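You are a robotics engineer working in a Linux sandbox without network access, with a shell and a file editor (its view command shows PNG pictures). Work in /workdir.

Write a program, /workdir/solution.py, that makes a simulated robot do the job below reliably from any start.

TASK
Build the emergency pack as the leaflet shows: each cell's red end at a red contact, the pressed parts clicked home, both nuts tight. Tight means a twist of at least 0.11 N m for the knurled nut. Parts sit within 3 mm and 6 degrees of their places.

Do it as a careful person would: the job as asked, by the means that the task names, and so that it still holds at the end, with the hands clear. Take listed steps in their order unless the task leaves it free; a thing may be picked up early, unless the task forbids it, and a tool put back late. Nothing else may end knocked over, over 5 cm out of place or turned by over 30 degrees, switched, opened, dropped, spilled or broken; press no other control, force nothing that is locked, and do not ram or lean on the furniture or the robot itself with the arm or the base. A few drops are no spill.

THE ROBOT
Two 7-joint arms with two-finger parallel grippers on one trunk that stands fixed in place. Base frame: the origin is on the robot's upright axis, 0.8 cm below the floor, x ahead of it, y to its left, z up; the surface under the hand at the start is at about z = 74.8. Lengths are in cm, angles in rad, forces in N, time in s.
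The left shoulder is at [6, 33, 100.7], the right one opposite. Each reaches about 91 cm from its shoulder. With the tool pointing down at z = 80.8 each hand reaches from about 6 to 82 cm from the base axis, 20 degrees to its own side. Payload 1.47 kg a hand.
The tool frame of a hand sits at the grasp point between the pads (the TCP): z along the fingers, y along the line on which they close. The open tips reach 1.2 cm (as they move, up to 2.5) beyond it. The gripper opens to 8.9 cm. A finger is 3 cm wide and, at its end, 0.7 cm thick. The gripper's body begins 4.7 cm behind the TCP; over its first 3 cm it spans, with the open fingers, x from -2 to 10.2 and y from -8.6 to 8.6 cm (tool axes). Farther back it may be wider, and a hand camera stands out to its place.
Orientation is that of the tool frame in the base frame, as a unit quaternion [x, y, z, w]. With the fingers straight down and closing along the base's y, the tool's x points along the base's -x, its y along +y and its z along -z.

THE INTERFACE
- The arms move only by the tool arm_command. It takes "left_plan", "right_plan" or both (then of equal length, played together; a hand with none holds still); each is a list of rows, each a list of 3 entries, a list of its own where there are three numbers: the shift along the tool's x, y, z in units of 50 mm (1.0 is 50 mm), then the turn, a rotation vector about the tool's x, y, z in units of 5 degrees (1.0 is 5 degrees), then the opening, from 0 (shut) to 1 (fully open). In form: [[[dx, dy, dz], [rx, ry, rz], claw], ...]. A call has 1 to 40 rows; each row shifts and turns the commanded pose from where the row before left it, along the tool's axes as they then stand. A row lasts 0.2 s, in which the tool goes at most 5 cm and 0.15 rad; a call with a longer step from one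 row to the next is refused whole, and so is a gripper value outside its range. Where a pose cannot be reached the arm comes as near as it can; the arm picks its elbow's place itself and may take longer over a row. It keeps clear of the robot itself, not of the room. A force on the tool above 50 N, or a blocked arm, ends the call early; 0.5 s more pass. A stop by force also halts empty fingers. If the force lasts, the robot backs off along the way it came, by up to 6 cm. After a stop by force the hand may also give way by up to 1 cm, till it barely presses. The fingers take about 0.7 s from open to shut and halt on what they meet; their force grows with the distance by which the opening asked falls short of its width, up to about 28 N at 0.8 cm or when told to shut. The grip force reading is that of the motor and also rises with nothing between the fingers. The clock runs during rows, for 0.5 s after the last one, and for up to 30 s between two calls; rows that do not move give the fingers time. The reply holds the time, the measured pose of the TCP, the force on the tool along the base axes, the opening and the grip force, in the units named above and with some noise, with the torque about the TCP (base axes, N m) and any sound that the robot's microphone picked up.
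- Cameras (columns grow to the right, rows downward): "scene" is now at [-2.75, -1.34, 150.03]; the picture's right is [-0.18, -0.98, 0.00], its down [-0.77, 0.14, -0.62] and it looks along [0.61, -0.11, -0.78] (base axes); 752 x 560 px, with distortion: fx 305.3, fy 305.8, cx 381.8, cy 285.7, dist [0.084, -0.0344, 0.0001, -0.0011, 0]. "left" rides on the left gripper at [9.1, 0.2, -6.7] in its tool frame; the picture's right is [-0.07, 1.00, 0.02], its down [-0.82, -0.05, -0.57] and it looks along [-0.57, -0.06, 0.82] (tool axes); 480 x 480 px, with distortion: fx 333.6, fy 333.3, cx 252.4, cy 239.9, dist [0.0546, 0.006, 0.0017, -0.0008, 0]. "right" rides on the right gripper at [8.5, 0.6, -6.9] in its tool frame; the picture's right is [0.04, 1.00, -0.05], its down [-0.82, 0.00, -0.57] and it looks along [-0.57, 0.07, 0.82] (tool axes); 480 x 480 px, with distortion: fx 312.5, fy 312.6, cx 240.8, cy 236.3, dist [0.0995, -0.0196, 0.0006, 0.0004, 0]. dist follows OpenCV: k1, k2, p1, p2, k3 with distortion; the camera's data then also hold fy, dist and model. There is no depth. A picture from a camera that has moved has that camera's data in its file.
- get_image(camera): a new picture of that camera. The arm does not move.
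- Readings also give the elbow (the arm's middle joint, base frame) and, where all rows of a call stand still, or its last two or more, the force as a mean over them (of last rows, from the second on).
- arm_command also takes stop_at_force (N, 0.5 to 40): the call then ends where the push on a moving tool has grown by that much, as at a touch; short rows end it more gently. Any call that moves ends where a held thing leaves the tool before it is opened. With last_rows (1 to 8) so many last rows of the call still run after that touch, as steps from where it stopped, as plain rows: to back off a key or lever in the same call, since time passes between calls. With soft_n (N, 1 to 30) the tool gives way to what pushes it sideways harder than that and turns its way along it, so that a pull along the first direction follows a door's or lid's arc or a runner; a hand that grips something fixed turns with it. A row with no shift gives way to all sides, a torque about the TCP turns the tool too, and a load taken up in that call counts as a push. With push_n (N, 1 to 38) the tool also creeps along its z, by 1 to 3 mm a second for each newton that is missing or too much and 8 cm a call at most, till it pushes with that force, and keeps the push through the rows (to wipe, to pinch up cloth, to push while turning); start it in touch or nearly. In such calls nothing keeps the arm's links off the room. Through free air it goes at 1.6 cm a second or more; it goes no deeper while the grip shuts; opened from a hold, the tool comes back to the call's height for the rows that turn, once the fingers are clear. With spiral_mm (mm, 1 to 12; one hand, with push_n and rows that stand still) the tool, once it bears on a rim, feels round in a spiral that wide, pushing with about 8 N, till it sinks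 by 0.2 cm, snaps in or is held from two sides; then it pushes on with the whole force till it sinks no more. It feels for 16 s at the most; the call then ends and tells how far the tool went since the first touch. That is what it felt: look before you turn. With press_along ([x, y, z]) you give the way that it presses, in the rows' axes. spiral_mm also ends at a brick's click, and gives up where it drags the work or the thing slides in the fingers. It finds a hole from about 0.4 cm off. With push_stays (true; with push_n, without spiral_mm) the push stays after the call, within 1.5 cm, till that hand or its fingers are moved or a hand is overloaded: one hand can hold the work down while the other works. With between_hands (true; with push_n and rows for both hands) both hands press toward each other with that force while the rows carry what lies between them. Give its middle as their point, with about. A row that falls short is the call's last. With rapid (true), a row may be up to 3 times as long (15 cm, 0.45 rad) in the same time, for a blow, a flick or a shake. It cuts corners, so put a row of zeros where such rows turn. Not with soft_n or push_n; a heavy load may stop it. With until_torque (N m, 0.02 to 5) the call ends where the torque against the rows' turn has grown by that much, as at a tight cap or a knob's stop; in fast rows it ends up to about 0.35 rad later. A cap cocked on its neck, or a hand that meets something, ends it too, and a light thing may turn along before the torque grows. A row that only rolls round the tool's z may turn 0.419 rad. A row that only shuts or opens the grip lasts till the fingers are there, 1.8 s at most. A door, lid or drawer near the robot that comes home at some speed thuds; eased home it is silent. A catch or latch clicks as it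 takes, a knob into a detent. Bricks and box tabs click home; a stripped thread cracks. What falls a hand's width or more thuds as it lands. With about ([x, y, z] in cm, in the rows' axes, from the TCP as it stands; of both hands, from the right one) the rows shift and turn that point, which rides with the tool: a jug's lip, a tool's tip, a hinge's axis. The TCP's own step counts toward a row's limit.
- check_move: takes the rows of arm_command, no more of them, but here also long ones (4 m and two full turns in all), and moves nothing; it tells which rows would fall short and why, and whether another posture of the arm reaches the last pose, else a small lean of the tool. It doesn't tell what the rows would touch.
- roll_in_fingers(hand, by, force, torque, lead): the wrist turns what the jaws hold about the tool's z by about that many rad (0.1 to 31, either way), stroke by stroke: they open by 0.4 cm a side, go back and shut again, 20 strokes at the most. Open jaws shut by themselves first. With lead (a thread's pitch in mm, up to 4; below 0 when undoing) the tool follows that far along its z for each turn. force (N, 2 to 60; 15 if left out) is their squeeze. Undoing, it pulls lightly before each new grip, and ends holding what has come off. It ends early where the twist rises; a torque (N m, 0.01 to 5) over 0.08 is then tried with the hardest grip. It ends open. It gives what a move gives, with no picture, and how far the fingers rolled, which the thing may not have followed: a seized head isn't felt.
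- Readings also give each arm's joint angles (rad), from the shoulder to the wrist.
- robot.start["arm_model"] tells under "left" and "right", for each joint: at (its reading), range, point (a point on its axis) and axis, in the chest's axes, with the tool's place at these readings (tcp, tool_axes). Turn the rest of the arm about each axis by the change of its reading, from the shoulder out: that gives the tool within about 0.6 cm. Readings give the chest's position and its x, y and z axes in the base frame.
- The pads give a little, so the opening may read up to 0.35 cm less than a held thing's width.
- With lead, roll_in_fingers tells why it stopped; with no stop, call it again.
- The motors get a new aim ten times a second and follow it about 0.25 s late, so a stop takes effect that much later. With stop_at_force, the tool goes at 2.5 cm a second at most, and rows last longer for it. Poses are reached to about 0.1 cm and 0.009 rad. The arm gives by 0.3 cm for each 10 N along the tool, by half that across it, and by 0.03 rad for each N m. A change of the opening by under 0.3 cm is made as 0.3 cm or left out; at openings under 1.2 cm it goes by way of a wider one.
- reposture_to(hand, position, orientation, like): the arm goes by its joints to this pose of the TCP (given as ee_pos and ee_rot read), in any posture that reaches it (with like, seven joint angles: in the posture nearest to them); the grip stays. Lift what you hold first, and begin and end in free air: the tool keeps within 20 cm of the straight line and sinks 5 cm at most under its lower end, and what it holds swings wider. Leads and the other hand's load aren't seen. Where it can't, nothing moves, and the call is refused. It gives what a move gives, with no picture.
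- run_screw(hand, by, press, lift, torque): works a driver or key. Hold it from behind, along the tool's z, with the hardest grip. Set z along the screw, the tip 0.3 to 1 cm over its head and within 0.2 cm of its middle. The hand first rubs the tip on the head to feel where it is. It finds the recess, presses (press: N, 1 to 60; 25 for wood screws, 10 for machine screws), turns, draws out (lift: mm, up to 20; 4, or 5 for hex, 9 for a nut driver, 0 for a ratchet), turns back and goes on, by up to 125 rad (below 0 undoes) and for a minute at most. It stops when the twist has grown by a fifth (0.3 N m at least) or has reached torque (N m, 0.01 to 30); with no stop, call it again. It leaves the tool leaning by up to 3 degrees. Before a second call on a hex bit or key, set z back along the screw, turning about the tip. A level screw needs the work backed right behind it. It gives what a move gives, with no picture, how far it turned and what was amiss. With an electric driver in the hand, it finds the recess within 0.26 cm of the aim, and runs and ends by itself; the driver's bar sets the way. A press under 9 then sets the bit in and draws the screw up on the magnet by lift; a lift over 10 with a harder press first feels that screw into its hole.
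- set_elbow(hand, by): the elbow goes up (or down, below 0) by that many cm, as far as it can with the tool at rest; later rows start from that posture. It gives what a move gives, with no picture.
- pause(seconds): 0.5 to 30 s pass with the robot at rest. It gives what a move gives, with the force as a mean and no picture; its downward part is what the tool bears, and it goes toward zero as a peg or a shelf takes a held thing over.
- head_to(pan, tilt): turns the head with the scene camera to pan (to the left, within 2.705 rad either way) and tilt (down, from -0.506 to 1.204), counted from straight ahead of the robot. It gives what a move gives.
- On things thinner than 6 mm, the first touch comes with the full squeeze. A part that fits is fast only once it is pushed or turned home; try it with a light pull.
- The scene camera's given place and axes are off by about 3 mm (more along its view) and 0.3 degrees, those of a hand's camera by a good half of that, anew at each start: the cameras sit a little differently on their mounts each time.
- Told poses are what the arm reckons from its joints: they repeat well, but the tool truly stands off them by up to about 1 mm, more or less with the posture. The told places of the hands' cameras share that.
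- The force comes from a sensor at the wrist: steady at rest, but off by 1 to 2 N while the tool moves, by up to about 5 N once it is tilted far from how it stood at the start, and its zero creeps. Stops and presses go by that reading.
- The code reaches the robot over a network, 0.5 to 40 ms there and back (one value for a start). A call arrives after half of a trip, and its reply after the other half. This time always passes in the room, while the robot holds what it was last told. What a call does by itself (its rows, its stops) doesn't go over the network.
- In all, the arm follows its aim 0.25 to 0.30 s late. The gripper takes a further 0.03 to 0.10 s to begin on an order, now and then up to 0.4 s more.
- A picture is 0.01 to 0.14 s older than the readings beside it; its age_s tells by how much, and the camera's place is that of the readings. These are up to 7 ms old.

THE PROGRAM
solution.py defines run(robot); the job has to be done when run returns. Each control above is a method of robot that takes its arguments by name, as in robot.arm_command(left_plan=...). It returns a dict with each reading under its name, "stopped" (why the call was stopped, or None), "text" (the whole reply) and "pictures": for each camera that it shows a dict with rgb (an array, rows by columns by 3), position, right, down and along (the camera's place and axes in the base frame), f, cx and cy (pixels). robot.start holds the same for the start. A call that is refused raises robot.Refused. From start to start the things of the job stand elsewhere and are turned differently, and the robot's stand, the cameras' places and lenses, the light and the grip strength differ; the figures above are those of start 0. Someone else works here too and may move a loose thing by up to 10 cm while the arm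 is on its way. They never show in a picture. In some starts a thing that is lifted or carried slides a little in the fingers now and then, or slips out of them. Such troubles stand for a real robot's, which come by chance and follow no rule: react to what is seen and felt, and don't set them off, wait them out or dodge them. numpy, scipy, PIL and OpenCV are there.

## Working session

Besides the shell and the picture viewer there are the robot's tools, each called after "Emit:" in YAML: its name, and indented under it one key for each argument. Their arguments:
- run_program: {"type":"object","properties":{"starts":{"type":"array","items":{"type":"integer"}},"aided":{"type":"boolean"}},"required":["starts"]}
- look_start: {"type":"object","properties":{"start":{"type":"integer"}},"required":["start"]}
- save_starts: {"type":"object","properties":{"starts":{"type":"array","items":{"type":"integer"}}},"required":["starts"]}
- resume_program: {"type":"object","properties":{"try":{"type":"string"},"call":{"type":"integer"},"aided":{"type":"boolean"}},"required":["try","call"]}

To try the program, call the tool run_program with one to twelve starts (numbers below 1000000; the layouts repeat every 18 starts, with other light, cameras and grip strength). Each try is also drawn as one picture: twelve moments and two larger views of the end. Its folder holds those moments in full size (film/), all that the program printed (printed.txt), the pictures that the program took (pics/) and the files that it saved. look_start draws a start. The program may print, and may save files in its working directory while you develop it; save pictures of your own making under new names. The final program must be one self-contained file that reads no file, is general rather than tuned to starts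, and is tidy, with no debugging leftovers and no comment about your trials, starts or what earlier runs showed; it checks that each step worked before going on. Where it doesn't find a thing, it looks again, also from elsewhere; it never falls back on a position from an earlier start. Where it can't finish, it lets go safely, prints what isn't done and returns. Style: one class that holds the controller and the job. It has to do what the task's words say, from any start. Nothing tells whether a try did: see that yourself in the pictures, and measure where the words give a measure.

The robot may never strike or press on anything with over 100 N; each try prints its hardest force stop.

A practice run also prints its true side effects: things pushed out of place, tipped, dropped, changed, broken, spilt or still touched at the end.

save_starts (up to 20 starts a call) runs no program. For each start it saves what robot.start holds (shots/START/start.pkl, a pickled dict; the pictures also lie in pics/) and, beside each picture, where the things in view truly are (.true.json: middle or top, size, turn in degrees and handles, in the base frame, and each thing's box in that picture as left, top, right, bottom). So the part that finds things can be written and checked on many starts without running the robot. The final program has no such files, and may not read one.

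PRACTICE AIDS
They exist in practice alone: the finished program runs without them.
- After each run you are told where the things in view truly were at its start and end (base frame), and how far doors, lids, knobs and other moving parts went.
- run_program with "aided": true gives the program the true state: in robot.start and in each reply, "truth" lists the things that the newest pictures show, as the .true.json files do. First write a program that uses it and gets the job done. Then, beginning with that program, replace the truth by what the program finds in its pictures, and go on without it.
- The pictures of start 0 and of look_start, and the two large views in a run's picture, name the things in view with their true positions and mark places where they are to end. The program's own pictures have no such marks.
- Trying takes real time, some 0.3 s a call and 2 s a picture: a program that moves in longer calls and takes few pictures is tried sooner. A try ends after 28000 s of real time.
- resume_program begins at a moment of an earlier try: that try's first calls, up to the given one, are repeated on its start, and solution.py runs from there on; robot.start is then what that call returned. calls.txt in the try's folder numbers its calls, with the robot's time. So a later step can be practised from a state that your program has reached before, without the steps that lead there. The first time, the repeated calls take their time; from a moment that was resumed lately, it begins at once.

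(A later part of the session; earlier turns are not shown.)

```bash
cd /workdir && cat src/a_head.py src/b_move.py
```

```text
"""Builds the emergency pack in the order of its leaflet.

The hand cameras find each part by matching a model of it to colours and edges. A part is taken from above, felt into
its seat and pressed till it clicks; the nuts are run down to a set twist. A part that lies on its side or out of
straight reach is first stood on a free spot of the table.

Lengths are in cm, forces in N. A pose is a 4 x 4 matrix in the base frame unless it is said otherwise. The frame of a
part lies in the middle of its foot; the x of the chassis points to its green end.
"""
from functools import cache
from itertools import product
from types import SimpleNamespace as Record

import cv2
import numpy as np
from numpy.linalg import inv, norm
from scipy.spatial.transform import Rotation


# ---------------------------------------------------------------------------------------------------------- geometry

UP = np.array([0.0, 0.0, 1.0])


def frame(position=(0, 0, 0), axes=np.eye(3)):
    pose = np.eye(4)
    pose[:3, :3], pose[:3, 3] = axes, position
    return pose


def rotation(vector):
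    return cv2.Rodrigues(np.array(vector, float))[0]


def rotation_vector(axes):
    return Rotation.from_matrix(axes).as_rotvec()


def squared_up(axes):
    """The rotation nearest to axes that were rounded."""
    u, _, v = np.linalg.svd(axes)
    return u @ v


def shift(x=0.0, y=0.0, z=0.0):
    return frame((x, y, z))


def turn(axis, degrees):
    return frame(axes=rotation(np.eye(3)["xyz".index(axis)] * np.radians(degrees)))


def carry(pose, points):
    return np.asarray(points, float) @ pose[:3, :3].T + pose[:3, 3]


def spun(places, yaws):
    """Level poses at these places, turned by these angles (rad)."""
    poses = np.tile(np.eye(4), (len(places), 1, 1))
    poses[:, 0, 0] = poses[:, 1, 1] = np.cos(yaws)
    poses[:, 1, 0], poses[:, 0, 1] = np.sin(yaws), -np.sin(yaws)
    poses[:, :3, 3] = places
    return poses


def angle(a, b):
    """Degrees between two unit vectors."""
    return np.degrees(np.arccos(np.clip(np.dot(a, b), -1, 1)))


def near(a, b, apart, degrees, point=(0, 0, 0)):
    """Whether two poses agree within a distance, taken at one of their points, and an angle."""
    return (norm(carry(a, point) - carry(b, point)) < apart
            and norm(rotation_vector(a[:3, :3].T @ b[:3, :3])) < np.radians(degrees))


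def levelled(pose, pivot, share=1.0):
    """The pose turned about one of its points so that its steepest axis stands upright, or a share of that way."""
    steepest = pose[:3, abs(pose[2, :3]).argmax()]
    across = np.cross(steepest * np.sign(steepest[2]), UP)
    axes = rotation(share * across * np.arcsin(norm(across)) / (norm(across) + 1e-12)) @ pose[:3, :3]
    return frame(carry(pose, pivot), axes) @ frame(-pivot)


def stand(pose, point):
    """The level frame at a point of a pose, turned like its flattest axis."""
    x, y = pose[:2, abs(pose[2, :3]).round(1).argmin()]
    return spun([carry(pose, point)], np.arctan2(y, x))[0]


def above(tool, height):
    """The pose of a tool that has gone up by that much in the plane of its pads."""
    way = UP - tool[:3, 1] * tool[2, 1]
    return frame(way * height / way[2]) @ tool


def lowest(shape, pose):
    return carry(pose, shape.points)[:, 2].min()


def ramp(value, zero, one):
    return np.clip((value - zero) / (one - zero), 0, 1)


def box(length, width, foot, top, x=0.0, y=0.0):
    """A convex solid, given by the corners of its two end faces."""
    return np.array([[(x + a * length / 2, y + b * width / 2, z) for a, b in ((-1, -1), (1, -1), (1, 1), (-1, 1))]
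                     for z in (foot, top)])


def rod(radius, foot, top, x=0.0, y=0.0):
    around = np.linspace(0, 2 * np.pi, 24 if radius > 0.55 else 12, endpoint=False)
    return np.array([[(x + radius * np.cos(a), y + radius * np.sin(a), z) for a in around] for z in (foot, top)])


def wire(solids, spacing):
    """Points along all edges of these solids."""
    ends = [pair for low, high in solids
            for pair in zip([*low, *high, *low], [*np.roll(low, 1, 0), *np.roll(high, 1, 0), *high])]
    return np.concatenate([np.linspace(a, b, int(norm(b - a) / spacing) + 1, endpoint=False) for a, b in ends])


def faces(solid):
    """The outward planes of a solid: its sides, then its two ends."""
    low, high = solid
    end = np.cross(low[1] - low[0], low[2] - low[1])
    normals = np.r_[np.cross(np.roll(low, -1, 0) - low, high - low), [end, end]]
    points = np.r_[low, [low[0], high[0]]]
    normals *= (np.sign(((points - solid.mean((0, 1))) * normals).sum(1)) / norm(normals, axis=1))[:, None]
    return np.c_[normals, -(normals * points).sum(1)]


def body(solids):
    planes = [faces(solid) for solid in solids]
    return Record(planes=np.concatenate(planes), starts=np.cumsum([0] + [len(p) for p in planes[:-1]]))


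def distance(solids, points):
    """How far each point is outside a body, at least."""
    return np.maximum.reduceat(points @ solids.planes[:, :3].T + solids.planes[:, 3], solids.starts, axis=1).min(1)


def hidden(solids, points, eye):
    """Which points a body hides from the eye."""
    here = points @ solids.planes[:, :3].T + solids.planes[:, 3] + 0.005
    there = solids.planes[:, :3] @ eye + solids.planes[:, 3] + 0.005
    crossing = here / (here - there + 1e-12)
    enters = np.maximum.reduceat(np.where(here > 0, np.where(there > 0, 2, crossing), 0), solids.starts, axis=1)
    leaves = np.minimum.reduceat(np.where((here <= 0) & (there > 0), crossing, 1), solids.starts, axis=1)
    return (enters < leaves).any(1)


def model(pieces, spacing=0.2):
    """Samples along the edges of coloured solids, each with the normals of the two faces that meet there."""
    rows = []
    for colour, solid in pieces:
        (low, high), normals = solid, faces(solid)[:, :3]
        n = len(low)
        margin = np.clip(np.median(np.ptp(solid, axis=(0, 1))) / 5, 0.25, 1.5)
        channel = COLOURS.index(colour) if colour else -1
        for i, j in zip(range(n), np.roll(range(n), -1)):
            for a, b, other in ((low[i], low[j], n), (high[i], high[j], n + 1), (low[j], high[j], j)):
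                count = max(1, int(norm(b - a) / spacing))
                rows += [np.r_[a + (b - a) * (k + 0.5) / count, (b - a) / count, normals[i], normals[other],
                               n < 8 or other >= n, channel, margin] for k in range(count)]
    rows = np.random.default_rng(0).permutation(rows)
    channel = rows[:, 13].astype(int)
    return Record(pieces=pieces, body=body([solid for _, solid in pieces]), points=rows[:, :3], steps=rows[:, 3:6],
                  normals=(rows[:, 6:9], rows[:, 9:12]), sharp=rows[:, 12] > 0, channel=channel, margin=rows[:, 14],
                  middle=rows[:, :3].mean(0), length=np.ptp(rows[:, :3], axis=0).max(),
                  few=np.concatenate([np.flatnonzero(channel == c)[:200] for c in range(len(COLOURS))]))


# ---------------------------------------------------------------------------------------------------------- the pack

HUES = {"red": (3.5, 11), "orange": (22.5, 11), "yellow": (48, 9), "green": (130, 17), "blue": (224, 13),
        "purple": (263, 13)}                    # middle and usual spread, degrees
COLOURS = [*HUES, "white", "black"]
KINDRED = {"red": ("red", "orange"), "orange": ("red", "orange", "yellow"), "yellow": ("orange", "yellow"),
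           "green": ("green",), "blue": ("blue", "purple"), "purple": ("blue", "purple"), "white": ("white",),
           "black": ("white", "black"), None: ("white", "black")}    # what each colour may be taken for
UNKNOWN = -1                                    # in a colour map: the pixel tells nothing
TABLE_RGB = np.array([110.0, 140.0, 120.0], np.float32)
FOUND, SURE = 0.4, 0.58                         # the scores that a match needs from afar and from close by
FIRM_PUSH = 40                                  # the most that a part gets to make it click
JIG_HEIGHT = 0.6
UPRIGHT, ON_SIDE, ON_END, ON_HEAD = np.eye(4), turn("y", 90), turn("x", 90), turn("x", 180)


def looks(pieces, spacing=0.2, repeats=360, marks=(), rests=(UPRIGHT,), plain=None):
    """What a kind of thing looks like.

    pieces: its coloured solids, the main one first. repeats: the turn after which it looks the same, 0 if round.
    marks: spots on its faces as (middle, normal, radius, how much paler as a log ratio). rests: the ways it can lie.
    plain: a point at which the main colour shows, if the middle of the main solid will not do.
    """
    return Record(model=model(pieces, spacing), repeats=repeats, marks=marks, rests=rests,
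                  plain=pieces[0][1].mean((0, 1)) if plain is None else np.array(plain))


def part(pieces, hold, size, tip, lead, seated=0.42, push=FIRM_PUSH, **appearance):
    """The looks of a kind of part and how it is handled.

    hold, size: the middle and the size of what the fingers take. tip: the height of the finger tips over its foot.
    lead: how high over its seat it is still free. seated: how high over it, at most, once it has found its way in.
    """
    return Record(**vars(looks(pieces, **appearance)), hold=np.array(hold, float), size=np.array(size), tip=tip,
                  lead=lead, seated=seated, push=push)


def terminal(colour, length, poles):
    screws, sockets = [((0, y, 1.5), UP, 0.29, 0.25) for y in poles], [((0, y, 0), -UP, 0.17, -0.3) for y in poles]
    windows = [((0.65 * side, y, 0.95), (side, 0, 0), 0.23, -0.4) for y in poles for side in (-1, 1)]
    return part([(colour, box(1.28, length - 0.02, 0, 1.47))], (0, 0, 0.75), (1.3, length, 1.5), tip=0.6, lead=1.2,
                repeats=180, marks=screws + sockets + windows, rests=(UPRIGHT, ON_SIDE, ON_END, ON_HEAD))


def lying(solid):
    return solid[..., [2, 0, 1]]


CHASSIS = [("white", box(35.7, 7.85, -0.6, 0)), (None, box(32.2, 4.6, 0, 0.5)),
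           ("orange", box(1.3, 2.7, 0.5, 0.8, -12.8)), ("green", box(1.3, 1.9, 0.5, 0.8, 12.8)),
           *[("black", box(2.5, 1.2, 0, 0.4, x, y)) for x in (-9.75, 9.75) for y in (-2.9, 2.9)],
           *[("black", box(1.2, 3, 0, 0.4, x)) for x in (-16.7, 16.7)],
           *[(None, rod(*stud, x)) for stud in ((0.5, 0.5, 2.6), (0.24, 2.6, 4)) for x in (-14.9, 14.9)],
           *[(None, box(0.8, 3.4, 0.5, 0.8, x)) for x in (-9.8, -5)],
           *[(None, box(0.2, 1.4, 0.5, 2.4, x)) for x in (-3.8, 3.4)],
           *[(None, box(0.6, 0.3, 0.5, 1.8, x, y)) for x in (-2.8, 2, 4.4, 9.2) for y in (-1.08, 1.08)],
           *[(None, box(0.6, 1.86, 0.5, 0.8, x)) for x in (-2.8, 2, 4.4, 9.2)],
           *[("red", box(0.2, 1.4, 0.5, 2.4, x)) for x in (3, 10.2)]]

KINDS = {
    "chassis": looks(CHASSIS, 0.3),
    "leaflet": looks([("white", np.array([[(x, 0, 0), (x, 15, 26), (x, 15, 25), (x, 0.5, 0)] for x in (-21, 21)]))],
                     1, plain=(0, 1.5, 2.6)),
    "tray": looks([("black", box(9, 8, 0, 0.4))], 0.4, repeats=180),
    "hood": part([("white", box(23.2, 4.57, 0, 3)), (None, rod(0.23, 3, 3.7))], (0, 0, 1.5), (23.2, 4.6, 3), tip=1.3,
                 repeats=180, lead=2.8, seated=0.45, rests=(UPRIGHT, ON_END, turn("x", 162)),
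                 marks=[((0, 0, 3.3), UP, 0.3, -0.25), *[((0, 0, 3.4), (0, y, 0), 0.25, -0.4) for y in (-1, 1)]]),
    "cover": part([("blue", box(4.35, 4.54, 0, 2.38)), (None, box(4, 4.2, -0.01, 0))], (0, 0, 1.2), (4.4, 4.6, 2.4),
                  tip=0.9, repeats=360, lead=3.4, push=6,
                  marks=[((1, 0, 2.4), UP, 0.33, -1.0), ((2.2, 0, 1.1), (1, 0, 0), 0.5, -0.4)],
                  rests=(UPRIGHT, ON_SIDE, inv(ON_SIDE), ON_END, inv(ON_END), ON_HEAD)),
    "board": part([("blue", box(5.8, 3.4, 0, 0.16)), ("yellow", box(1.87, 2.17, 0.16, 1.62, -0.75, 0.2)),
                   (None, rod(0.3, 0.16, 0.88, -2.4, 1))], (-0.3, 0.2, 1), (1.95, 2.2, 1.3), tip=0.5, repeats=360,
                  lead=1.3, seated=0.48, rests=(UPRIGHT, ON_END, inv(ON_END), ON_HEAD), plain=(1.7, -0.4, 0.1)),
    "cell": part([("purple", lying(rod(0.9, -3.25, 1.9, 0, 0.9))), ("red", lying(rod(0.9, 1.9, 3.1, 0, 0.9)))],
                 (0, 0, 0.9), (6.5, 1.8, 1.8), tip=0.3, repeats=360, lead=2, seated=1.2),
    "mains terminal": terminal("orange", 2.7, (-0.8, 0, 0.8)),
    "lamp terminal": terminal("green", 1.9, (-0.4, 0.4)),
    "fuse": part([("red", box(0.97, 1.98, 0, 1.47))], (0.04, 0, 0.75), (1, 2, 1.5), tip=0.7, repeats=180, lead=1.9,
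                 marks=[mark for y in (-0.46, 0.46)
                        for mark in (((0, y, 1.5), UP, 0.3, 0.25), ((0, y, 0), -UP, 0.17, -0.2))],
                 rests=(UPRIGHT, ON_SIDE, ON_END, ON_HEAD)),
    "button": part([("yellow", rod(0.78, 0, 1.17))], (0, 0, 0.6), (1.6, 1.6, 1.2), tip=0.3, repeats=0, lead=1.3,
                   marks=[((0, 0, 0), -UP, 0.25, -0.3)], rests=(UPRIGHT, ON_SIDE, ON_HEAD)),
    "nut": part([("black", rod(1.13, 1, 2.17)), (None, rod(0.63, 0, 1))], (0, 0, 1.6), (2.2, 2.2, 1.2), tip=0.95,
                repeats=0, lead=1.7, seated=0.75, push=0,
                marks=[((0, 0, 2.2), UP, 0.26, -0.25), ((0, 0, 0), -UP, 0.26, -0.25)],
                rests=(UPRIGHT, ON_SIDE, turn("y", 68), ON_HEAD)),
}
SEARCH_ORDER = ["hood", "cover", "board", "cell", "mains terminal", "fuse", "button", "lamp terminal", "nut"]

# The leaflet's steps: each part with its seat in the frame of the chassis.
STEPS = [("board", shift(-7.4, 0, 0.8)), ("fuse", shift(-5.6, 0.4, 0.96)),
         ("cell", shift(-0.42, 0, 0.92)), ("cell", shift(6.78, 0, 0.92)),
         ("mains terminal", shift(-12.8, 0, 0.8)), ("lamp terminal", shift(12.8, 0, 0.8)),
         ("hood", shift(0, 0, 0.5)), ("button", shift(0, 0, 3.5)),
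         ("cover", shift(-13.9, 0, 0.5) @ turn("z", 180)), ("cover", shift(13.9, 0, 0.5)),
         ("nut", shift(-14.9, 0, 2.9)), ("nut", shift(14.9, 0, 2.9))]
NUT_TWIST = 0.17                                # N m
NUT_PITCH, NUT_THREAD = 0.8, 4.8                # mm
BENCH = ((-60, 60), (-36, 44))                  # the table round the jig; a wall stands at its right end
WALLS = [box(20, 200, -9, 99, 69), box(200, 20, -9, 99, 0, 54), box(40, 200, -9, 22, -84)]    # the last: the next table
LEAFLET_FOOT = box(42.4, 22, 0, 0.5, 0, 11.5)
LEAFLET_ROOM = np.array([[(x, -1.2, -1), (x, 15.2, 27.5), (x, 17, 27.5), (x, 21, -1)] for x in (-21.4, 21.4)])
ROUGH_TABLE_HEIGHT = 74.4                       # where the search for the jig begins

# --------------------------------------------------------------------------------------------------------- the robot

HANDS = ("left", "right")
OTHER = {"left": "right", "right": "left"}
FULL_OPENING = 8.9
DOWN = turn("y", 180)
WRIST, WRIST_OFFSET, ARM_LENGTH = shift(z=-24.7), 7.6, 65.2
LINK_RADII = (10, 7, 7, 6, 5)                   # from the elbow to the hand
HOVER = 5                                       # how high over a grip the hand stops to look
GAPES = (1.8, 0.8)                              # how much wider than a part the fingers come down
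LEANS = (0, 10, -10, 22, -22, 34, -34, 45, -45, 54, -54, 62, -62)    # degrees
TIPPING = 0.8                                   # the share of a quarter turn after which a part falls the rest
AROUND = ((-3, 0), (0, 4), (0, -4), (4, 0))     # where else a second view of a part may be taken from
PROBES = sorted(((0.11 * (i + j / 2), 0.095 * j) for i, j in product(range(-3, 4), repeat=2)), key=norm)[:31]
TUCKED = (-0.1, 0, 2.25, 0, 1)                  # joints 2 to 6 with the hand drawn in and high
PARKED = {"left": shift(30, 35, 132) @ turn("z", 120) @ DOWN, "right": shift(30, -31, 132) @ turn("z", -120) @ DOWN}
MEETING, WITHDRAWN = shift(45, 0, 96), shift(z=-9)    # where the hands meet, and how far back each of them waits
SURVEY_LINES = (("right", -30), ("left", 38), ("left", 3))
PALM = [box(6.2, 9, -12, -4.3), box(10.8, 9, -14, -7.4), box(9, 6, -11, -4.3, 6.5)]    # body, its back, the camera


def tip_depth(opening):
    """How far the finger tips reach beyond the TCP."""
    return np.sqrt(5.5 ** 2 - ((opening - 1.9) / 2) ** 2) - 3


def fingers(opening):
    """Pads, ribs and knuckles in the frame of the tool."""
    tip = tip_depth(opening)
    layers = ((3.1, 0.75, 4, 0), (1.9, 1.5, 4, 0.6), (3.2, 2.6, 5, 3), (3.2, 6.1 - 0.18 * opening, 9, 5))
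    return [box(width, thickness, tip - back, tip - front, 0, side * (opening + thickness) / 2)
            for side in (-1, 1) for width, thickness, back, front in layers]


def top_grip(kind, yaw):
    """The pose of the tool in the frame of a part that it holds from above."""
    return shift(*kind.hold[:2], kind.tip + tip_depth(kind.size[1])) @ turn("z", yaw) @ DOWN


@cache
def hand_points(opening):
    return np.r_[wire(fingers(opening), 0.5), wire(PALM, 1.5)]


class PackBuilder:
    """Sees, plans and moves; a step that goes wrong raises RuntimeError and is taken up anew."""

    def __init__(self, robot):
        self.robot, self.readings = robot, dict(robot.start)
        self.random = np.random.default_rng(0)
        self.offsets = {hand: np.zeros(3) for hand in HANDS}
        self.arms = {hand: self.make_arm(hand) for hand in HANDS}
        self.table = ROUGH_TABLE_HEIGHT
        self.chassis = self.leaflet = self.tray = None
        self.loose, self.mounted = [], []
        self.tried, self.failed = [], []    # the things and the plans that have come to nothing in this step
        self.clicks = self.overviews = 0

    def make_arm(self, hand):
        start, told = self.robot.start, self.robot.start["arm_model"][hand]
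        chest = frame(start["chest position"], squared_up(np.transpose(start["chest axes"])))
        axes = np.array(told["axis"]) @ chest[:3, :3].T
        return Record(angles=np.array(told["at"]), limits=np.transpose(told["range"]),
                      points=carry(chest, told["point"]), axes=axes / norm(axes, axis=1)[:, None],
                      tool=chest @ frame(told["tcp"], squared_up(np.transpose(told["tool_axes"]))),
                      camera_mount=inv(self.pose(hand)) @ self.camera_pose(start["pictures"][hand]),
                      camera_error=np.eye(4), gains=None, aim=self.pose(hand), claw=1.0, load=None)

    def pose(self, hand):
        return frame(self.readings[f"{hand}_ee_pos"] + self.offsets[hand],
                     Rotation.from_quat(self.readings[f"{hand}_ee_rot"]).as_matrix())

    def opening(self, hand):
        return self.readings[f"{hand}_gripper_width"]

    def force(self, hand):
        return np.array(self.readings[f"{hand}_wrist_force"])

    def joints(self, hand):
        return np.array(self.readings[f"{hand}_joint angles"])

    # ------------------------------------------------------------------------------------------------ reach and room

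    def forward(self, hand, posture):
        """The tool's pose in a posture, and a point on the axis of each joint with its direction."""
        arm, moved, points, axes = self.arms[hand], np.eye(4), [], []
        for point, axis, change in zip(arm.points, arm.axes, posture - arm.angles):
            points.append(carry(moved, point))
            axes.append(moved[:3, :3] @ axis)
            spin = rotation(axis * change)
            moved = moved @ frame(point - spin @ point, spin)
        return moved @ arm.tool, np.array(points), np.array(axes)

    def outward(self, hand, pose):
        """The level line from the shoulder to a pose."""
        return (pose[:3, 3] - self.arms[hand].points[0]) * [1, 1, 0]

    def posture(self, hand, pose, seed=None):
        """Joint angles that reach a pose with the elbow on top and the wrist bent forward, or None."""
        arm, free = self.arms[hand], [0, 1, 3, 4, 5, 6]
        x, y, z = carry(inv(pose @ WRIST), arm.points[0])
        if not 15 < np.hypot(np.hypot(x, y) - WRIST_OFFSET, z) < ARM_LENGTH:
            return None
        if seed is None:
            x, y, _ = self.outward(hand, pose @ WRIST)
            seed = np.array([np.arctan2(y, x) * arm.axes[0, 2], 0.5, 0, 1.8, 0, 1.3, 0])
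            tool, _, axes = self.forward(hand, seed)
            seed[6] = np.arctan2(np.cross(tool[:3, 1], pose[:3, 1]) @ axes[6], tool[:3, 1] @ pose[:3, 1])
        posture = seed.copy()
        for _ in range(50):
            tool, points, axes = self.forward(hand, posture)
            miss = np.r_[pose[:3, 3] - tool[:3, 3], 30 * rotation_vector(pose[:3, :3] @ tool[:3, :3].T)]
            if norm(miss) < 0.02:
                posture = (posture + np.pi) % (2 * np.pi) - np.pi
                leeway = np.min([posture - arm.limits[0], arm.limits[1] - posture])
                return posture if leeway > 0.17 and posture[5] > 0.1 else None
            effect = np.c_[np.cross(axes, tool[:3, 3] - points), 30 * axes][free]
            step = np.linalg.solve(effect @ effect.T + (0.5 + norm(miss)) * np.eye(6), effect @ miss)
            posture[free] += step * min(1, 0.5 / abs(step).max())
            posture[3] = np.clip(posture[3], 0.5, 2.95)
        return None

    def pack_pieces(self):
        return CHASSIS + [(colour, carry(seat, solid)) for name, seat in self.mounted
                          for colour, solid in KINDS[name].model.pieces]

    def obstacles(self, apart_from=None, floor=-0.25, pack=True):
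        """All that is in the way, with the table's top taken as that much higher."""
        things = [thing for thing in (*self.loose, self.tray) if thing and thing is not apart_from]
        solids = [carry(thing.pose, solid) for thing in things for _, solid in KINDS[thing.name].model.pieces]
        solids += [carry(self.chassis, solid) for solid in WALLS + [solid for _, solid in self.pack_pieces() if pack]]
        solids += [rod(9, -40, 6) + arm.points[0] for arm in self.arms.values()]
        return body([*solids, carry(self.leaflet.pose, LEAFLET_ROOM), box(400, 400, 0, self.table + floor)])

    def clearance(self, hand, posture, points, obstacles):
        """The room left round the arm and round these points of the tool's frame."""
        tool, joints, _ = self.forward(hand, posture)
        links = np.array([joints[3], (joints[3] + joints[5]) / 2, joints[5], carry(tool, (0, 0, -24)), joints[6]])
        return min(distance(obstacles, carry(tool, points)).min(), (distance(obstacles, links) - LINK_RADII).min())

    # -------------------------------------------------------------------------------------------------------- moving

    def order(self, hand, aim, control, /, **arguments):
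        """Calls a control that takes the hand to its aim; returns why it stopped short, if it did."""
        arm, reply = self.arms[hand], control(**arguments)
        self.readings.update(reply)
        self.clicks += any(line.startswith("heard") and "snap" in line for line in reply["text"].splitlines())
        arm.aim = self.pose(hand) if reply["stopped"] or aim is None else aim
        fallen = "left the tool" in (reply["stopped"] or "")
        if arm.load and (fallen or self.opening(hand) < 0.6):
            plan, arm.load = arm.load, None
            self.forget(plan.thing)
            if not fallen or KINDS[plan.thing.name].model.length < 3:    # it may be caught behind the pads
                self.rise(hand, 2)
                self.set_down(plan, plan.source, plan.source)
            raise RuntimeError("it slipped out of the fingers")
        return reply["stopped"]

    def forget(self, thing):
        self.loose = [other for other in self.loose if other is not thing]

    def play(self, hand, aim, step, still, **options):
        """Rows along the straight line to the aim, then some that stand still."""
        arm = self.arms[hand]
        way, twist = carry(inv(arm.aim), aim[:3, 3]), rotation_vector(arm.aim[:3, :3].T @ aim[:3, :3])
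        count = min(int(max(norm(way) / step, norm(twist) / 0.13)) + 1, 40 - still)
        rows = [[(way @ rotation(twist * k / count) / count / 5).tolist(), (np.degrees(twist) / count / 5).tolist(),
                 arm.claw] for k in range(count)] + [[[0, 0, 0], [0, 0, 0], arm.claw]] * still
        return self.order(hand, aim, self.robot.arm_command, **{f"{hand}_plan": rows}, **options)

    def glide(self, hand, aim, step=2.0, still=0):
        if stopped := self.play(hand, aim, step, still):
            raise RuntimeError(stopped)

    def feel(self, hand, aim, step=0.1, force=3):
        """Moves gently toward the aim; tells whether something was touched on the way."""
        arm = self.arms[hand]
        way = aim[:3, 3] - arm.aim[:3, 3]
        touched = self.play(hand, aim, step, 0, stop_at_force=force)
        arm.aim = frame(way * ((arm.aim[:3, 3] - aim[:3, 3]) @ way) / (way @ way + 1e-9)) @ aim
        return bool(touched)

    def set_fingers(self, hand, opening):
        self.arms[hand].claw = min(float(opening) / FULL_OPENING, 1.0)
        self.glide(hand, self.arms[hand].aim, still=1)

    def swing(self, hand, posture, stride=1.1):
        """Goes to a posture by legs along the straight way of the joints; a load is carried slowly."""
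        here = self.joints(hand)
        slowly = self.arms[hand].load and min(here[5], posture[5]) > 0.45
        count = int(abs(posture - here)[:6].max() / (0.35 if slowly else stride)) + 1
        for leg in np.linspace(here, posture, max(count, int(abs(posture - here)[6] / 2.5) + 1) + 1)[1:]:
            aim = self.forward(hand, leg)[0]
            if slowly or stride < 0.1:
                self.glide(hand, aim, step=2.5)
                continue
            try:
                if stopped := self.order(hand, aim, self.robot.reposture_to, hand=hand, like=leg.tolist(),
                                         position=(aim[:3, 3] - self.offsets[hand]).tolist(),
                                         orientation=Rotation.from_matrix(aim[:3, :3]).as_quat().tolist()):
                    raise RuntimeError(stopped)
            except self.robot.Refused:
                self.swing(hand, leg, stride / 4)

    def free_air(self, hand):
        """A measure of the room that a posture leaves round the arm and its load, above anything that lies loose."""
        load, points = self.arms[hand].load, hand_points(round(self.opening(hand), 1))[::2]
        if load:
            points = np.r_[points, carry(inv(load.grip), KINDS[load.thing.name].model.points[:200])]
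        obstacles = self.obstacles(load and load.thing, floor=3.2)
        return lambda posture: self.clearance(hand, posture, points, obstacles)

    def route(self, hand, goal, heights):
        """Postures for a clear way from above the hand to above the goal, at the lowest height that has one."""
        room = self.free_air(hand)
        for height, tuck in product(heights, (False, True)):
            ends = []
            for pose, seed in ((self.arms[hand].aim, self.joints(hand)), (goal, self.posture(hand, goal))):
                rise = max(self.table + height - pose[2, 3], 0)
                ends.append(self.posture(hand, frame(rise * (UP - self.outward(hand, pose) / 300)) @ pose, seed))
            if any(end is None for end in ends) or (tuck and not height):
                continue
            stations = [ends[0], *(np.r_[end[0], TUCKED, end[6]] for end in ends if tuck), ends[1]]
            least = min(1.0, room(ends[0]) - 0.05, room(ends[1]) - 0.05)
            if all(room(posture) > least for a, b in zip(stations, stations[1:])
                   for posture in np.linspace(a, b, int(abs(b - a) @ (20, 20, 10, 15, 8, 8, 4)) + 2)):
                return stations
        raise RuntimeError("there is no clear way for the arm")

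    def travel(self, hand, goal):
        """Takes one hand to a pose in free air, after the other has made room."""
        other = OTHER[hand]
        if goal is not PARKED[hand] and not near(self.arms[other].aim, PARKED[other], 3, 10):
            self.travel(other, PARKED[other])
        if self.leaflet is None:
            self.swing(hand, self.posture(hand, goal))
        else:
            short = near(self.arms[hand].aim, goal, 9, 20)
            first, *stations = self.route(hand, goal, (0, 11, 15, 21, 29)[not short:])
            if not near(self.arms[hand].aim, self.forward(hand, first)[0], 0.5, 2):
                self.glide(hand, self.forward(hand, first)[0])
            straight = short and near(self.forward(hand, stations[0])[0], goal, 0.5, 2)
            if not straight or abs(stations[0] - first).max() >= 0.6:
                for posture in stations:
                    self.swing(hand, posture)
        self.glide(hand, goal, still=2)
        if not near(self.pose(hand), goal, 0.8, 4):
            self.arms[hand].aim = self.pose(hand)
            raise RuntimeError("the arm did not get there")
```

```bash
cd /workdir && cat src/c_see.py
```

```text
    # ------------------------------------------------------------------------------------------------------ pictures

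    def look(self, hand):
        return self.make_view(hand, self.robot.get_image(camera=hand)["pictures"][hand])

    @staticmethod
    def camera_pose(picture):
        return frame(picture["position"], squared_up(np.array([picture[k] for k in ("right", "down", "along")]).T))

    def make_view(self, hand, picture):
        """A picture with its camera, the pixels that the fingers leave free, and its colour maps."""
        arm, told = self.arms[hand], frame(self.offsets[hand]) @ self.camera_pose(picture)
        view = Record(hand=hand, picture=picture, told=told, camera=told @ arm.camera_error,
                      tool=told @ inv(arm.camera_mount), opening=self.opening(hand),
                      focal=np.array([picture["f"], picture["fy"]]), centre=np.array([picture["cx"], picture["cy"]]),
                      lens=np.array(picture["dist"], float),
                      image=cv2.GaussianBlur(picture["rgb"].astype(np.float32), (0, 0), 0.6))
        view.free = np.zeros(view.image.shape[:2], bool)
        view.free[3:-3, 3:-3] = True
        for finger in fingers(view.opening):
            view.free &= ~self.shadow(view, carry(view.tool, finger), 4)
        if arm.gains is None:
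            table = [(x, y, ROUGH_TABLE_HEIGHT) for x in range(34, 64) for y in range(-44, 45)]
            row, column = self.pixels(view, table)
            arm.gains = TABLE_RGB / np.median(view.image[row, column][view.free[row, column]], axis=0)
        view.colours = self.colour_maps(view.image * arm.gains + 2)
        return view

    @staticmethod
    def colour_maps(image):
        """How much each pixel is of each colour, in per cent."""
        def chroma(rgb):
            return (rgb @ np.array([1, -0.5 + 0.866j, -0.5 - 0.866j], np.complex64)) / rgb.max(-1)

        tint, brightness = chroma(image), image.mean(2)
        hue, strength, unlike_table = np.degrees(np.angle(tint)), abs(tint), abs(tint - chroma(TABLE_RGB))
        brightness /= np.percentile(brightness[unlike_table <= max(0.05, np.percentile(unlike_table, 5))], 60)
        maps = []
        for name, (middle, spread) in HUES.items():
            off_hue = abs((hue - middle + 180) % 360 - 180)
            vivid = ramp(strength, 0.22, 0.3) if name == "green" else ramp(strength, 0.13, 0.25)
            maps.append(vivid * np.interp(off_hue, (spread, 1.75 * spread, 1.75 * spread + 7), (1, 0.75, 0)))
        grey = ramp(unlike_table, 0.05, 0.11) * ramp(strength, 0.27, 0.2)
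        dark = ramp(brightness, 0.65, 0.45) * ramp(strength, 0.45, 0.35)
        white, black = grey * ramp(brightness, 0.55, 0.85), np.maximum(grey * ramp(brightness, 1.3, 1.05), dark)
        return np.dstack([(100 * share).astype(np.int8) for share in (*maps, white, black)])

    @staticmethod
    def project(view, points):
        local = (np.asarray(points, float) - view.camera[:3, 3]) @ view.camera[:3, :3]
        x, y = (np.clip(local[..., k] / np.maximum(local[..., 2], 0.1), -20, 20) for k in (0, 1))
        k1, k2, p1, p2, k3 = view.lens
        r = np.minimum(x * x + y * y, 1.5)
        scale = 1 + r * (k1 + r * (k2 + r * k3)) + 2 * (p1 * y + p2 * x)
        return np.stack([x * scale + p2 * r, y * scale + p1 * r], axis=-1) * view.focal + view.centre

    def pixels(self, view, points):
        """Rows and columns of points; what is out of sight falls on the border."""
        at = np.clip(self.project(view, points) + 0.5, 0, np.array(view.free.shape[::-1]) - 1).astype(int)
        return at[..., 1], at[..., 0]

    @staticmethod
    def sample(image, at):
        at = at.astype(np.float32)
        return cv2.remap(image, at[..., 0], at[..., 1], cv2.INTER_LINEAR, borderMode=cv2.BORDER_REPLICATE)

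    def shadow(self, view, solid, border):
        """The pixels that a solid covers, grown or shrunk by a border."""
        hull = cv2.convexHull(np.round(self.project(view, wire([solid], 1))).astype(np.int32))
        mask = cv2.fillConvexPoly(np.zeros(view.free.shape, np.uint8), hull, 1)
        return cv2.polylines(mask, [hull], True, int(border > 0), 2 * abs(border)) > 0

    def past(self, view, name, pose):
        """A copy of the view without the pixels that a thing hides."""
        shadows = [self.shadow(view, carry(pose, solid), 5) for _, solid in KINDS[name].model.pieces]
        return Record(**{**vars(view), "free": view.free & ~np.any(shadows, axis=0)})

    def without(self, views, pose, pieces):
        """Copies of the views in which the colours of these pieces, and those like them, are unknown at a pose."""
        copies = []
        for view in views:
            kept = np.ones(view.colours.shape, bool)
            for colour, solid in pieces:
                kept[self.shadow(view, carry(pose, solid), -3)] = True
                kept[self.shadow(view, carry(pose, solid), 3)] &= [name not in KINDRED[colour] for name in COLOURS]
            copies.append(Record(**{**vars(view), "colours": np.where(kept, view.colours, np.int8(UNKNOWN))}))
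        return copies

    def find_edges(self, view, points, steps, reach):
        """For each edge sample: pixels to the likeliest edge across it, its weight, and pixels per cm of shift."""
        at = self.project(view, points)
        along = self.project(view, points + steps / 2) - self.project(view, points - steps / 2)
        length = norm(along, axis=1) + 1e-9
        across = along[:, ::-1] * [1, -1] / length[:, None]
        offsets = np.arange(-reach - 1, reach + 1.1, 0.5)
        line = at[:, None] + offsets[:, None] * across[:, None]
        profile = sum(self.sample(view.image, line + k * along[:, None] / 3) for k in (-1, 0, 1)) / 3
        slope = norm(profile[:, 2:] - profile[:, :-2], axis=2)
        before, here, after, offsets = slope[:, :-2], slope[:, 1:-1], slope[:, 2:], offsets[2:-2]
        peaks = np.where((here >= before) & (here > after), np.sqrt(here) / (1 + (1.2 * offsets / reach) ** 2), 0)
        best = np.arange(len(points)), peaks.argmax(1)
        found = peaks[best] > 0
        fraction = 0.25 * (after - before)[best] / np.maximum((2 * here - before - after)[best], 1e-3)
        share = np.minimum(length, 6) / 6
        gain = np.stack([((self.project(view, points + 0.01 * axis) - at) * across).sum(1) for axis in np.eye(3)], 1)
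        return Record(offset=offsets[best[1]] + fraction * found, share=share, across=across, gain=gain / 0.01,
                      weight=share * found * ramp(here[best], 2, 8))

    @staticmethod
    def finger_edges(view):
        """Samples along the edges of the finger pads that a hand's camera sees."""
        lines = [((-1.1, 0.008, -0.17), (1.1, 0.008, -0.17), 12), ((-1.463, 0.008, -3.2), (-1.463, 0.008, -0.5), 16),
                 ((1.491, 0.37, -0.179), (1.491, 0.63, -0.179), 5), ((1.579, 0.705, -1.2), (1.579, 0.705, -0.4), 8)]
        steps = np.concatenate([np.tile(np.subtract(b, a) / n, (n, 1)) for a, b, n in lines])
        points = np.concatenate([np.linspace(a, b, n, endpoint=False) for a, b, n in lines]) + steps / 2
        points += (0, view.opening / 2, tip_depth(view.opening))
        mirror = [1, -1, 1]
        return carry(view.tool, np.r_[points, points * mirror]), np.r_[steps, steps * mirror] @ view.tool[:3, :3].T

    def calibrate(self, hand, views):
        """Finds how the camera truly sits on the hand, from where it sees the fingers."""
        first = views[0]
        points, steps = self.finger_edges(first)
        across = self.find_edges(first, points, steps, 2).across
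        grey = cv2.GaussianBlur(np.log(first.image.mean(2) + 10), (0, 0), 1.5)
        slopes = np.dstack([cv2.Sobel(grey, -1, 1, 0), cv2.Sobel(grey, -1, 0, 1)])
        shifts = np.array(list(product(np.arange(-0.6, 0.61, 0.06), repeat=3)))
        seen = self.sample(slopes, self.project(first, points - (shifts @ first.camera[:3, :3].T)[:, None]))
        error = np.r_[shifts[abs((seen * across).sum(2)).sum(1).argmax()], 0, 0, 0]
        prior = np.repeat([0.17, np.radians(0.17)], 3) ** -2
        for reach in (4, 3, 2, 2, 2):
            matrix, vector = np.diag(prior), -prior * error
            for view in views:
                view.camera = view.told @ frame(error[:3], rotation(error[3:]))
                points, steps = self.finger_edges(view)
                edges, axes = self.find_edges(view, points, steps, reach), view.camera[:3, :3]
                inside = (abs(self.project(view, points) - view.centre) < view.centre.min() - 15).all(1)
                weight = inside * edges.weight / (1 + (4 * edges.offset / reach) ** 2) / 0.2 ** 2
                effect = -np.c_[edges.gain @ axes, np.cross(points - view.camera[:3, 3], edges.gain) @ axes]
                matrix += effect.T @ (effect * weight[:, None])
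                vector += effect.T @ (weight * edges.offset)
            error = error + np.linalg.solve(matrix, vector)
        self.arms[hand].camera_error = frame(error[:3], rotation(error[3:]))

    # ------------------------------------------------------------------------------------------------ finding things

    def model_edges(self, shape, pose, view, reach):
        """The edges found near those that the view should show of a model, or None if it shows none."""
        eye = carry(inv(pose), view.camera[:3, 3])
        a, b = (((eye - shape.points) * normals).sum(1) > 0 for normals in shape.normals)
        shown = np.flatnonzero(((a != b) | (a & shape.sharp)) & view.free[self.pixels(view, carry(pose, shape.points))])
        shown = shown[~hidden(shape.body, shape.points[shown], eye)]
        if not len(shown):
            return None
        points = carry(pose, shape.points[shown])
        edges = self.find_edges(view, points, shape.steps[shown] @ pose[:3, :3].T, reach)
        edges.points = points
        return edges

    def refine(self, shape, pose, views, slack, axes=np.eye(3), expected=None, reaches=(5, 4, 3, 2, 2)):
        """Fits a pose to the edges in the views; also returns the share of the model's edges that they bear out.

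        slack: how far it may lie from the expected pose along (cm) and about (degrees) the given axes.
        """
        expected = pose if expected is None else expected
        prior = np.r_[slack[:3], np.radians(slack[3:])] ** -2
        for reach in reaches:
            pivot = carry(pose, shape.middle)
            back = np.r_[(carry(expected, shape.middle) - pivot) @ axes,
                         rotation_vector(expected[:3, :3] @ pose[:3, :3].T) @ axes]
            matrix, vector, met, total = np.diag(prior), prior * back, 0, 1
            for edges in filter(None, (self.model_edges(shape, pose, view, reach) for view in views)):
                weight = edges.weight / (1 + (3 * edges.offset / reach) ** 2) ** 2 / 0.5 ** 2
                effect = np.c_[edges.gain @ axes, np.cross(edges.points - pivot, edges.gain) @ axes]
                matrix += effect.T @ (effect * weight[:, None])
                vector += effect.T @ (weight * edges.offset)
                met += edges.weight @ ramp(abs(edges.offset), 1.5, 0.5)
                total += edges.share.sum()
            step = np.linalg.solve(matrix, vector)
            pose = frame(pivot + axes @ step[:3], rotation(axes @ step[3:])) @ frame(-pivot) @ pose
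        return pose, met / total

    def refine_widely(self, shape, expected, views, slack):
        """The best of the fits that begin round the expected pose."""
        return max((self.refine(shape, expected @ shift(x, y), views, slack, expected=expected)
                    for x, y in product((0, -0.22, 0.22), repeat=2)), key=lambda fit: fit[1])

    def outline_scores(self, shape, poses, views, inset):
        """For each pose: how well the model's colours lie inside its outline and not outside it, from 0 to 1."""
        if len(poses) > 200:
            return np.concatenate([self.outline_scores(shape, half, views, inset) for half in np.array_split(poses, 2)])
        points, channel = shape.points[shape.few], shape.channel[shape.few]
        a, b = (normals[shape.few] for normals in shape.normals)
        outward = (a + b) * (np.minimum(inset, 1.2 * shape.margin[shape.few]) / norm(a + b, axis=1))[:, None]
        groups, group = np.unique(channel, return_inverse=True)
        gain, seen, whole = np.zeros((3, len(poses) * len(groups)))
        for view in views:
            shown = np.flatnonzero((abs(self.project(view, poses[:, :3, 3]) - view.centre) < 1.7 * view.centre).all(1))
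            axes, places = poses[shown, :3, :3], poses[shown, :3, 3]
            eyes = np.einsum("nji,nj->ni", axes, view.camera[:3, 3] - places)
            n, m = np.nonzero((eyes @ a.T > (points * a).sum(1)) != (eyes @ b.T > (points * b).sum(1)))
            inner, outer = (self.pixels(view, np.einsum("nij,nj->ni", axes[n], rim[m]) + places[n])
                            for rim in (points - outward, points + outward))
            free = view.free[inner] & view.free[outer]
            contrast = view.colours[(*inner, channel[m])] - view.colours[(*outer, channel[m])]
            slot = shown[n] * len(groups) + group[m]
            gain += np.bincount(slot, contrast * free, len(gain)) / 100
            seen += np.bincount(slot, free, len(gain))
            whole = np.maximum(whole, np.bincount(slot, None, len(gain)))
        return (gain / np.maximum(seen, 0.5 * whole + 1)).reshape(len(poses), -1).mean(1)

    def area_score(self, shape, pose, views):
        """How well the patch of a model's main colour and its main solid overlap, from 0 to 1."""
        (colour, solid), shared, whole = shape.pieces[0], 0, 200
        for view in views:
            shares = view.colours[..., COLOURS.index(colour)]
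            known = view.free & (shares != UNKNOWN)
            inside, around = (self.shadow(view, carry(pose, solid), border) & known for border in (1, 20))
            shared += shares[inside].sum() / 100
            whole += inside.sum() + shares[around & ~inside].sum() / 100
        return shared / whole

    def mark_score(self, kind, pose, views):
        """Above 0 where the marks that should show at this pose do, below 0 where they are missing."""
        ring = np.array([(np.cos(a), np.sin(a)) for a in np.linspace(0, 2 * np.pi, 16, endpoint=False)])
        gain, total = 0, 0.3
        for (middle, normal, radius, contrast), view in product(kind.marks, views):
            eye = carry(inv(pose), view.camera[:3, 3])
            flat = ring @ np.linalg.svd([normal])[2][1:]
            rings = carry(pose, [middle + 0.6 * radius * flat, middle + 1.45 * radius * flat])
            weight = ramp((eye - middle) @ normal / norm(eye - middle), 0.15, 0.5)
            covered = hidden(kind.model.body, np.add([middle], 0.5 * np.array(normal)), eye)[0]
            weight *= view.free[self.pixels(view, rings)].all() and not covered
            shades = self.sample(view.image, self.project(view, rings))
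            inner, outer = np.log((shades.min(2) if contrast > 0 else shades.max(2)) + 10)
            gain += weight * (2 * ramp(inner.mean() - np.median(outer), 0, contrast) - 1)
            total += weight
        return gain / total

    def guesses(self, kind, rest, views, area, heights):
        """The likeliest poses in one way of resting, from among those wherever a kind's main colour shows."""
        (colour, solid), margin, (origin, ranges) = kind.model.pieces[0], kind.model.margin.max(), area
        grid = np.stack(np.meshgrid(*(np.arange(*span, 1.4 * margin) for span in ranges), heights), -1).reshape(-1, 3)
        grid = carry(origin, grid) + UP * (carry(rest, kind.plain)[2] - lowest(kind.model, rest) - origin[2, 3])
        shade, seen = np.zeros((2, len(grid)))
        for view in views:
            at = self.pixels(view, grid)
            shade += view.colours[(*at, COLOURS.index(colour))] * view.free[at]
            seen += view.free[at]
        shade /= 100 * (seen + 0.1)
        places = grid[[k for k in np.argsort(-shade)[:400] if shade[k] > 0.3] or [0]]
        span = np.radians(kind.repeats if abs(rest[2, 2]) > 0.5 else 360)
        yaws = np.linspace(0, span, int(span * np.ptp(solid, axis=(0, 1)).max() / 3 / margin) + 1, endpoint=False)
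        poses = spun(np.repeat(places, len(yaws), 0), np.tile(yaws, len(places))) @ rest @ frame(-kind.plain)
        scores = self.outline_scores(kind.model, poses, views, 2)
        return self.best_few(kind, poses, scores, 24 if rest is UPRIGHT else 8, 0.3)

    @staticmethod
    def alike(kind, pose, others, apart, degrees):
        """Which of the other poses show the same as this one, within a distance and an angle."""
        middle = kind.model.middle
        same = norm(others[..., :3, :3] @ middle + others[..., :3, 3] - carry(pose, middle), axis=-1) < apart
        heading = others[..., :3, 0] @ pose[:3, 0]
        heading = {0: 1, 180: abs(heading), 360: heading}[kind.repeats]
        return same & (np.minimum(heading, others[..., :3, 2] @ pose[:3, 2]) > np.cos(np.radians(degrees)))

    def best_few(self, kind, poses, scores, count, within):
        chosen, scores, least = [], scores.copy(), scores.max() - within
        while len(chosen) < count and scores.max() > least:
            chosen.append(scores.argmax())
            scores[self.alike(kind, poses[chosen[-1]], poses, 2.2 * kind.model.margin.max(), 35)] = -9
        return poses[chosen]

    def home_in(self, kind, views, area, heights, freedom, rounds):
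        """The few poses that match a kind's outline best, after shaking the likeliest guesses by less and less.

        freedom: how much they are shaken along and about x, y and z.
        """
        shape, tries = kind.model, 50
        poses = np.concatenate([self.guesses(kind, rest, views, area, heights) for rest in kind.rests])
        middle, length, margin = shape.middle, shape.length, shape.margin.max()
        for spread in np.geomspace(0.6 * margin, 0.04, rounds + int(4 * margin)):
            noise = self.random.normal(size=(len(poses) * tries, 6)) * spread * freedom
            noise[::tries] = 0
            trials = np.repeat(poses, tries, 0) @ frame(middle)
            trials[:, :3, 3] += noise[:, :3]
            trials[:, :3, :3] = Rotation.from_rotvec(noise[:, 3:] * 3 / length).as_matrix() @ trials[:, :3, :3]
            trials = trials @ frame(-middle)
            scores = self.outline_scores(shape, trials, views, 0.08 + 2 * spread).reshape(-1, tries)
            poses, scores = trials[np.arange(len(poses)) * tries + scores.argmax(1)], scores.max(1)
        return self.best_few(kind, poses, scores, 8, 0.2)

    def find(self, name, views, area, height, doubt=0.005, belief=None):
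        """The best match of a kind on a surface of that height. The area is a level frame with x and y ranges."""
        poses = self.home_in(KINDS[name], views, area, [height], (1, 1, doubt, 0, 0, 1), 4)
        return self.settle(name, poses, views, height, doubt, belief)

    def settle(self, name, poses, views, height, doubt, belief):
        """The best match among these poses and those that look like them, also lying a little higher."""
        kind, shape = KINDS[name], KINDS[name].model
        eye = min((view.camera[:3, 3] for view in views), key=lambda eye: norm(eye - poses[0][:3, 3]))

        def match(pose, raised=0.0):
            sight = carry(pose, shape.middle) - eye
            pose = frame(sight * (height + raised - lowest(shape, pose)) / sight[2] * (doubt < 1)) @ pose
            thing = self.judge(name, *self.refine(shape, pose, views, (1, 1, doubt, 0.05, 0.05, 10)), views)
            believed = belief is not None and self.alike(kind, belief.pose, thing.pose, 5, 30)
            thing.raised, thing.merit = raised, thing.merit + 0.05 * believed - 0.03 * (raised > 0)
            return thing

        thing = max(map(match, poses), key=lambda thing: max(thing.merit, thing.score))
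        for _ in range(2):
            thing = self.best([thing, *(match(thing.pose, raised) for raised in (0, 0.25, 0.5, 0.8, 1.1, 1.5))])
            others = self.lookalikes(kind, thing.pose)
            scores = self.outline_scores(shape, others, views, 0.3)
            others = [*others[scores > scores.max() - 0.3],
                      *(shift(x, y) @ thing.pose for x, y in product((-0.15, 0.15), repeat=2))]
            if name == "hood":    # its long sides match as well when it is slid along them
                slid = (self.judge(name, thing.pose @ shift(x), 0, views) for x in np.arange(-9, 9, 0.25))
                others.append(self.best(slid).pose)
            thing = self.best([thing, *(match(pose, thing.raised) for pose in others)])
        return thing

    def find_part(self, name, views, area, enough, belief=None):
        """The best match of a loose part; unless it scores enough as it rests, it may lie askew or on the pack."""
        kind, thing = KINDS[name], self.find(name, views, area, self.table, belief=belief)
        if thing.score > enough:
            return thing
        ground = self.obstacles(belief, floor=0)
        poses = self.home_in(kind, views, area, self.table + np.arange(0.3, 5), (1, 1, 1.5, 1.5, 1.5, 1), 10)
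        fallen = self.best(self.judge(name, *self.refine(kind.model, pose, views, (1, 1, 1, 10, 10, 10)), views)
                           for pose in poses)
        if name == "hood":
            return self.trace([thing, fallen, belief or thing], views, ground)
        level = levelled(fallen.pose, kind.hold)
        if near(level, fallen.pose, 1, 4) and lowest(kind.model, level) < self.table + 1.6:
            return self.best([thing, self.settle(name, [level], views, self.table, 0.005, belief)])
        borne = abs(distance(ground, carry(fallen.pose, kind.model.points)).min()) < 0.6
        return fallen if borne and fallen.score > thing.score + 0.1 else thing

    def trace(self, things, views, ground):
        """The best match round these for a long thing whose outline is lost against the jig, which has its colour."""
        name, kind = things[0].name, KINDS[things[0].name]

        def gap(pose):
            return distance(ground, carry(pose, kind.model.points[:200])).min()

        def match(pose):
            pose, support = self.refine(kind.model, shift(z=-gap(pose)) @ pose, views, (1, 1, 1, 10, 10, 10),
                                        reaches=(9, 6, 4, 3, 2, 2))
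            thing = self.judge(name, pose, support, views, by_area=True)
            thing.merit += thing.score - 1 - 0.5 * ramp(abs(gap(pose)), 0.2, 0.8)
            return thing

        things = [match(thing.pose) for thing in things]
        for spread in np.geomspace(1.5, 0.25, 600):
            things = sorted(things, key=lambda thing: -thing.merit)[:int(12 * spread)]
            move, twist = self.random.normal(size=(2, 3)) * spread * [(1.5, 1, 1), (0.3, 0.04, 0.04)]
            change = frame(move, rotation(twist)) @ turn("x", self.random.choice((0, 0, 0, 90, 180, 270)))
            things.append(match(self.random.choice(things).pose @ frame(kind.hold) @ change @ frame(-kind.hold)))
        return self.best(things)

    @staticmethod
    def lookalikes(kind, pose):
        """All ways in which a thing could lie with its middle and its edges where they are at this pose."""
        middle = kind.model.pieces[0][1].mean((0, 1))
        return np.array([stand(pose, middle) @ turn("z", yaw) @ rest @ frame(-middle)
                         for rest in kind.rests for yaw in (0, 90, 180, 270)])

    @staticmethod
    def best(things):
        return max(things, key=lambda thing: thing.merit)

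    def judge(self, name, pose, support, views, by_area=False):
        """A thing at a pose, with a score from 0 to 1 for how well the views bear it out."""
        shape, marks = KINDS[name].model, self.mark_score(KINDS[name], pose, views)
        fit = self.area_score(shape, pose, views) if by_area else self.outline_scores(shape, pose[None], views, 0.22)[0]
        score = (fit + support) / 2
        return Record(name=name, pose=pose, score=score, merit=score + 0.2 * marks + 0.04 * pose[2, 2], close_looks=0)
```

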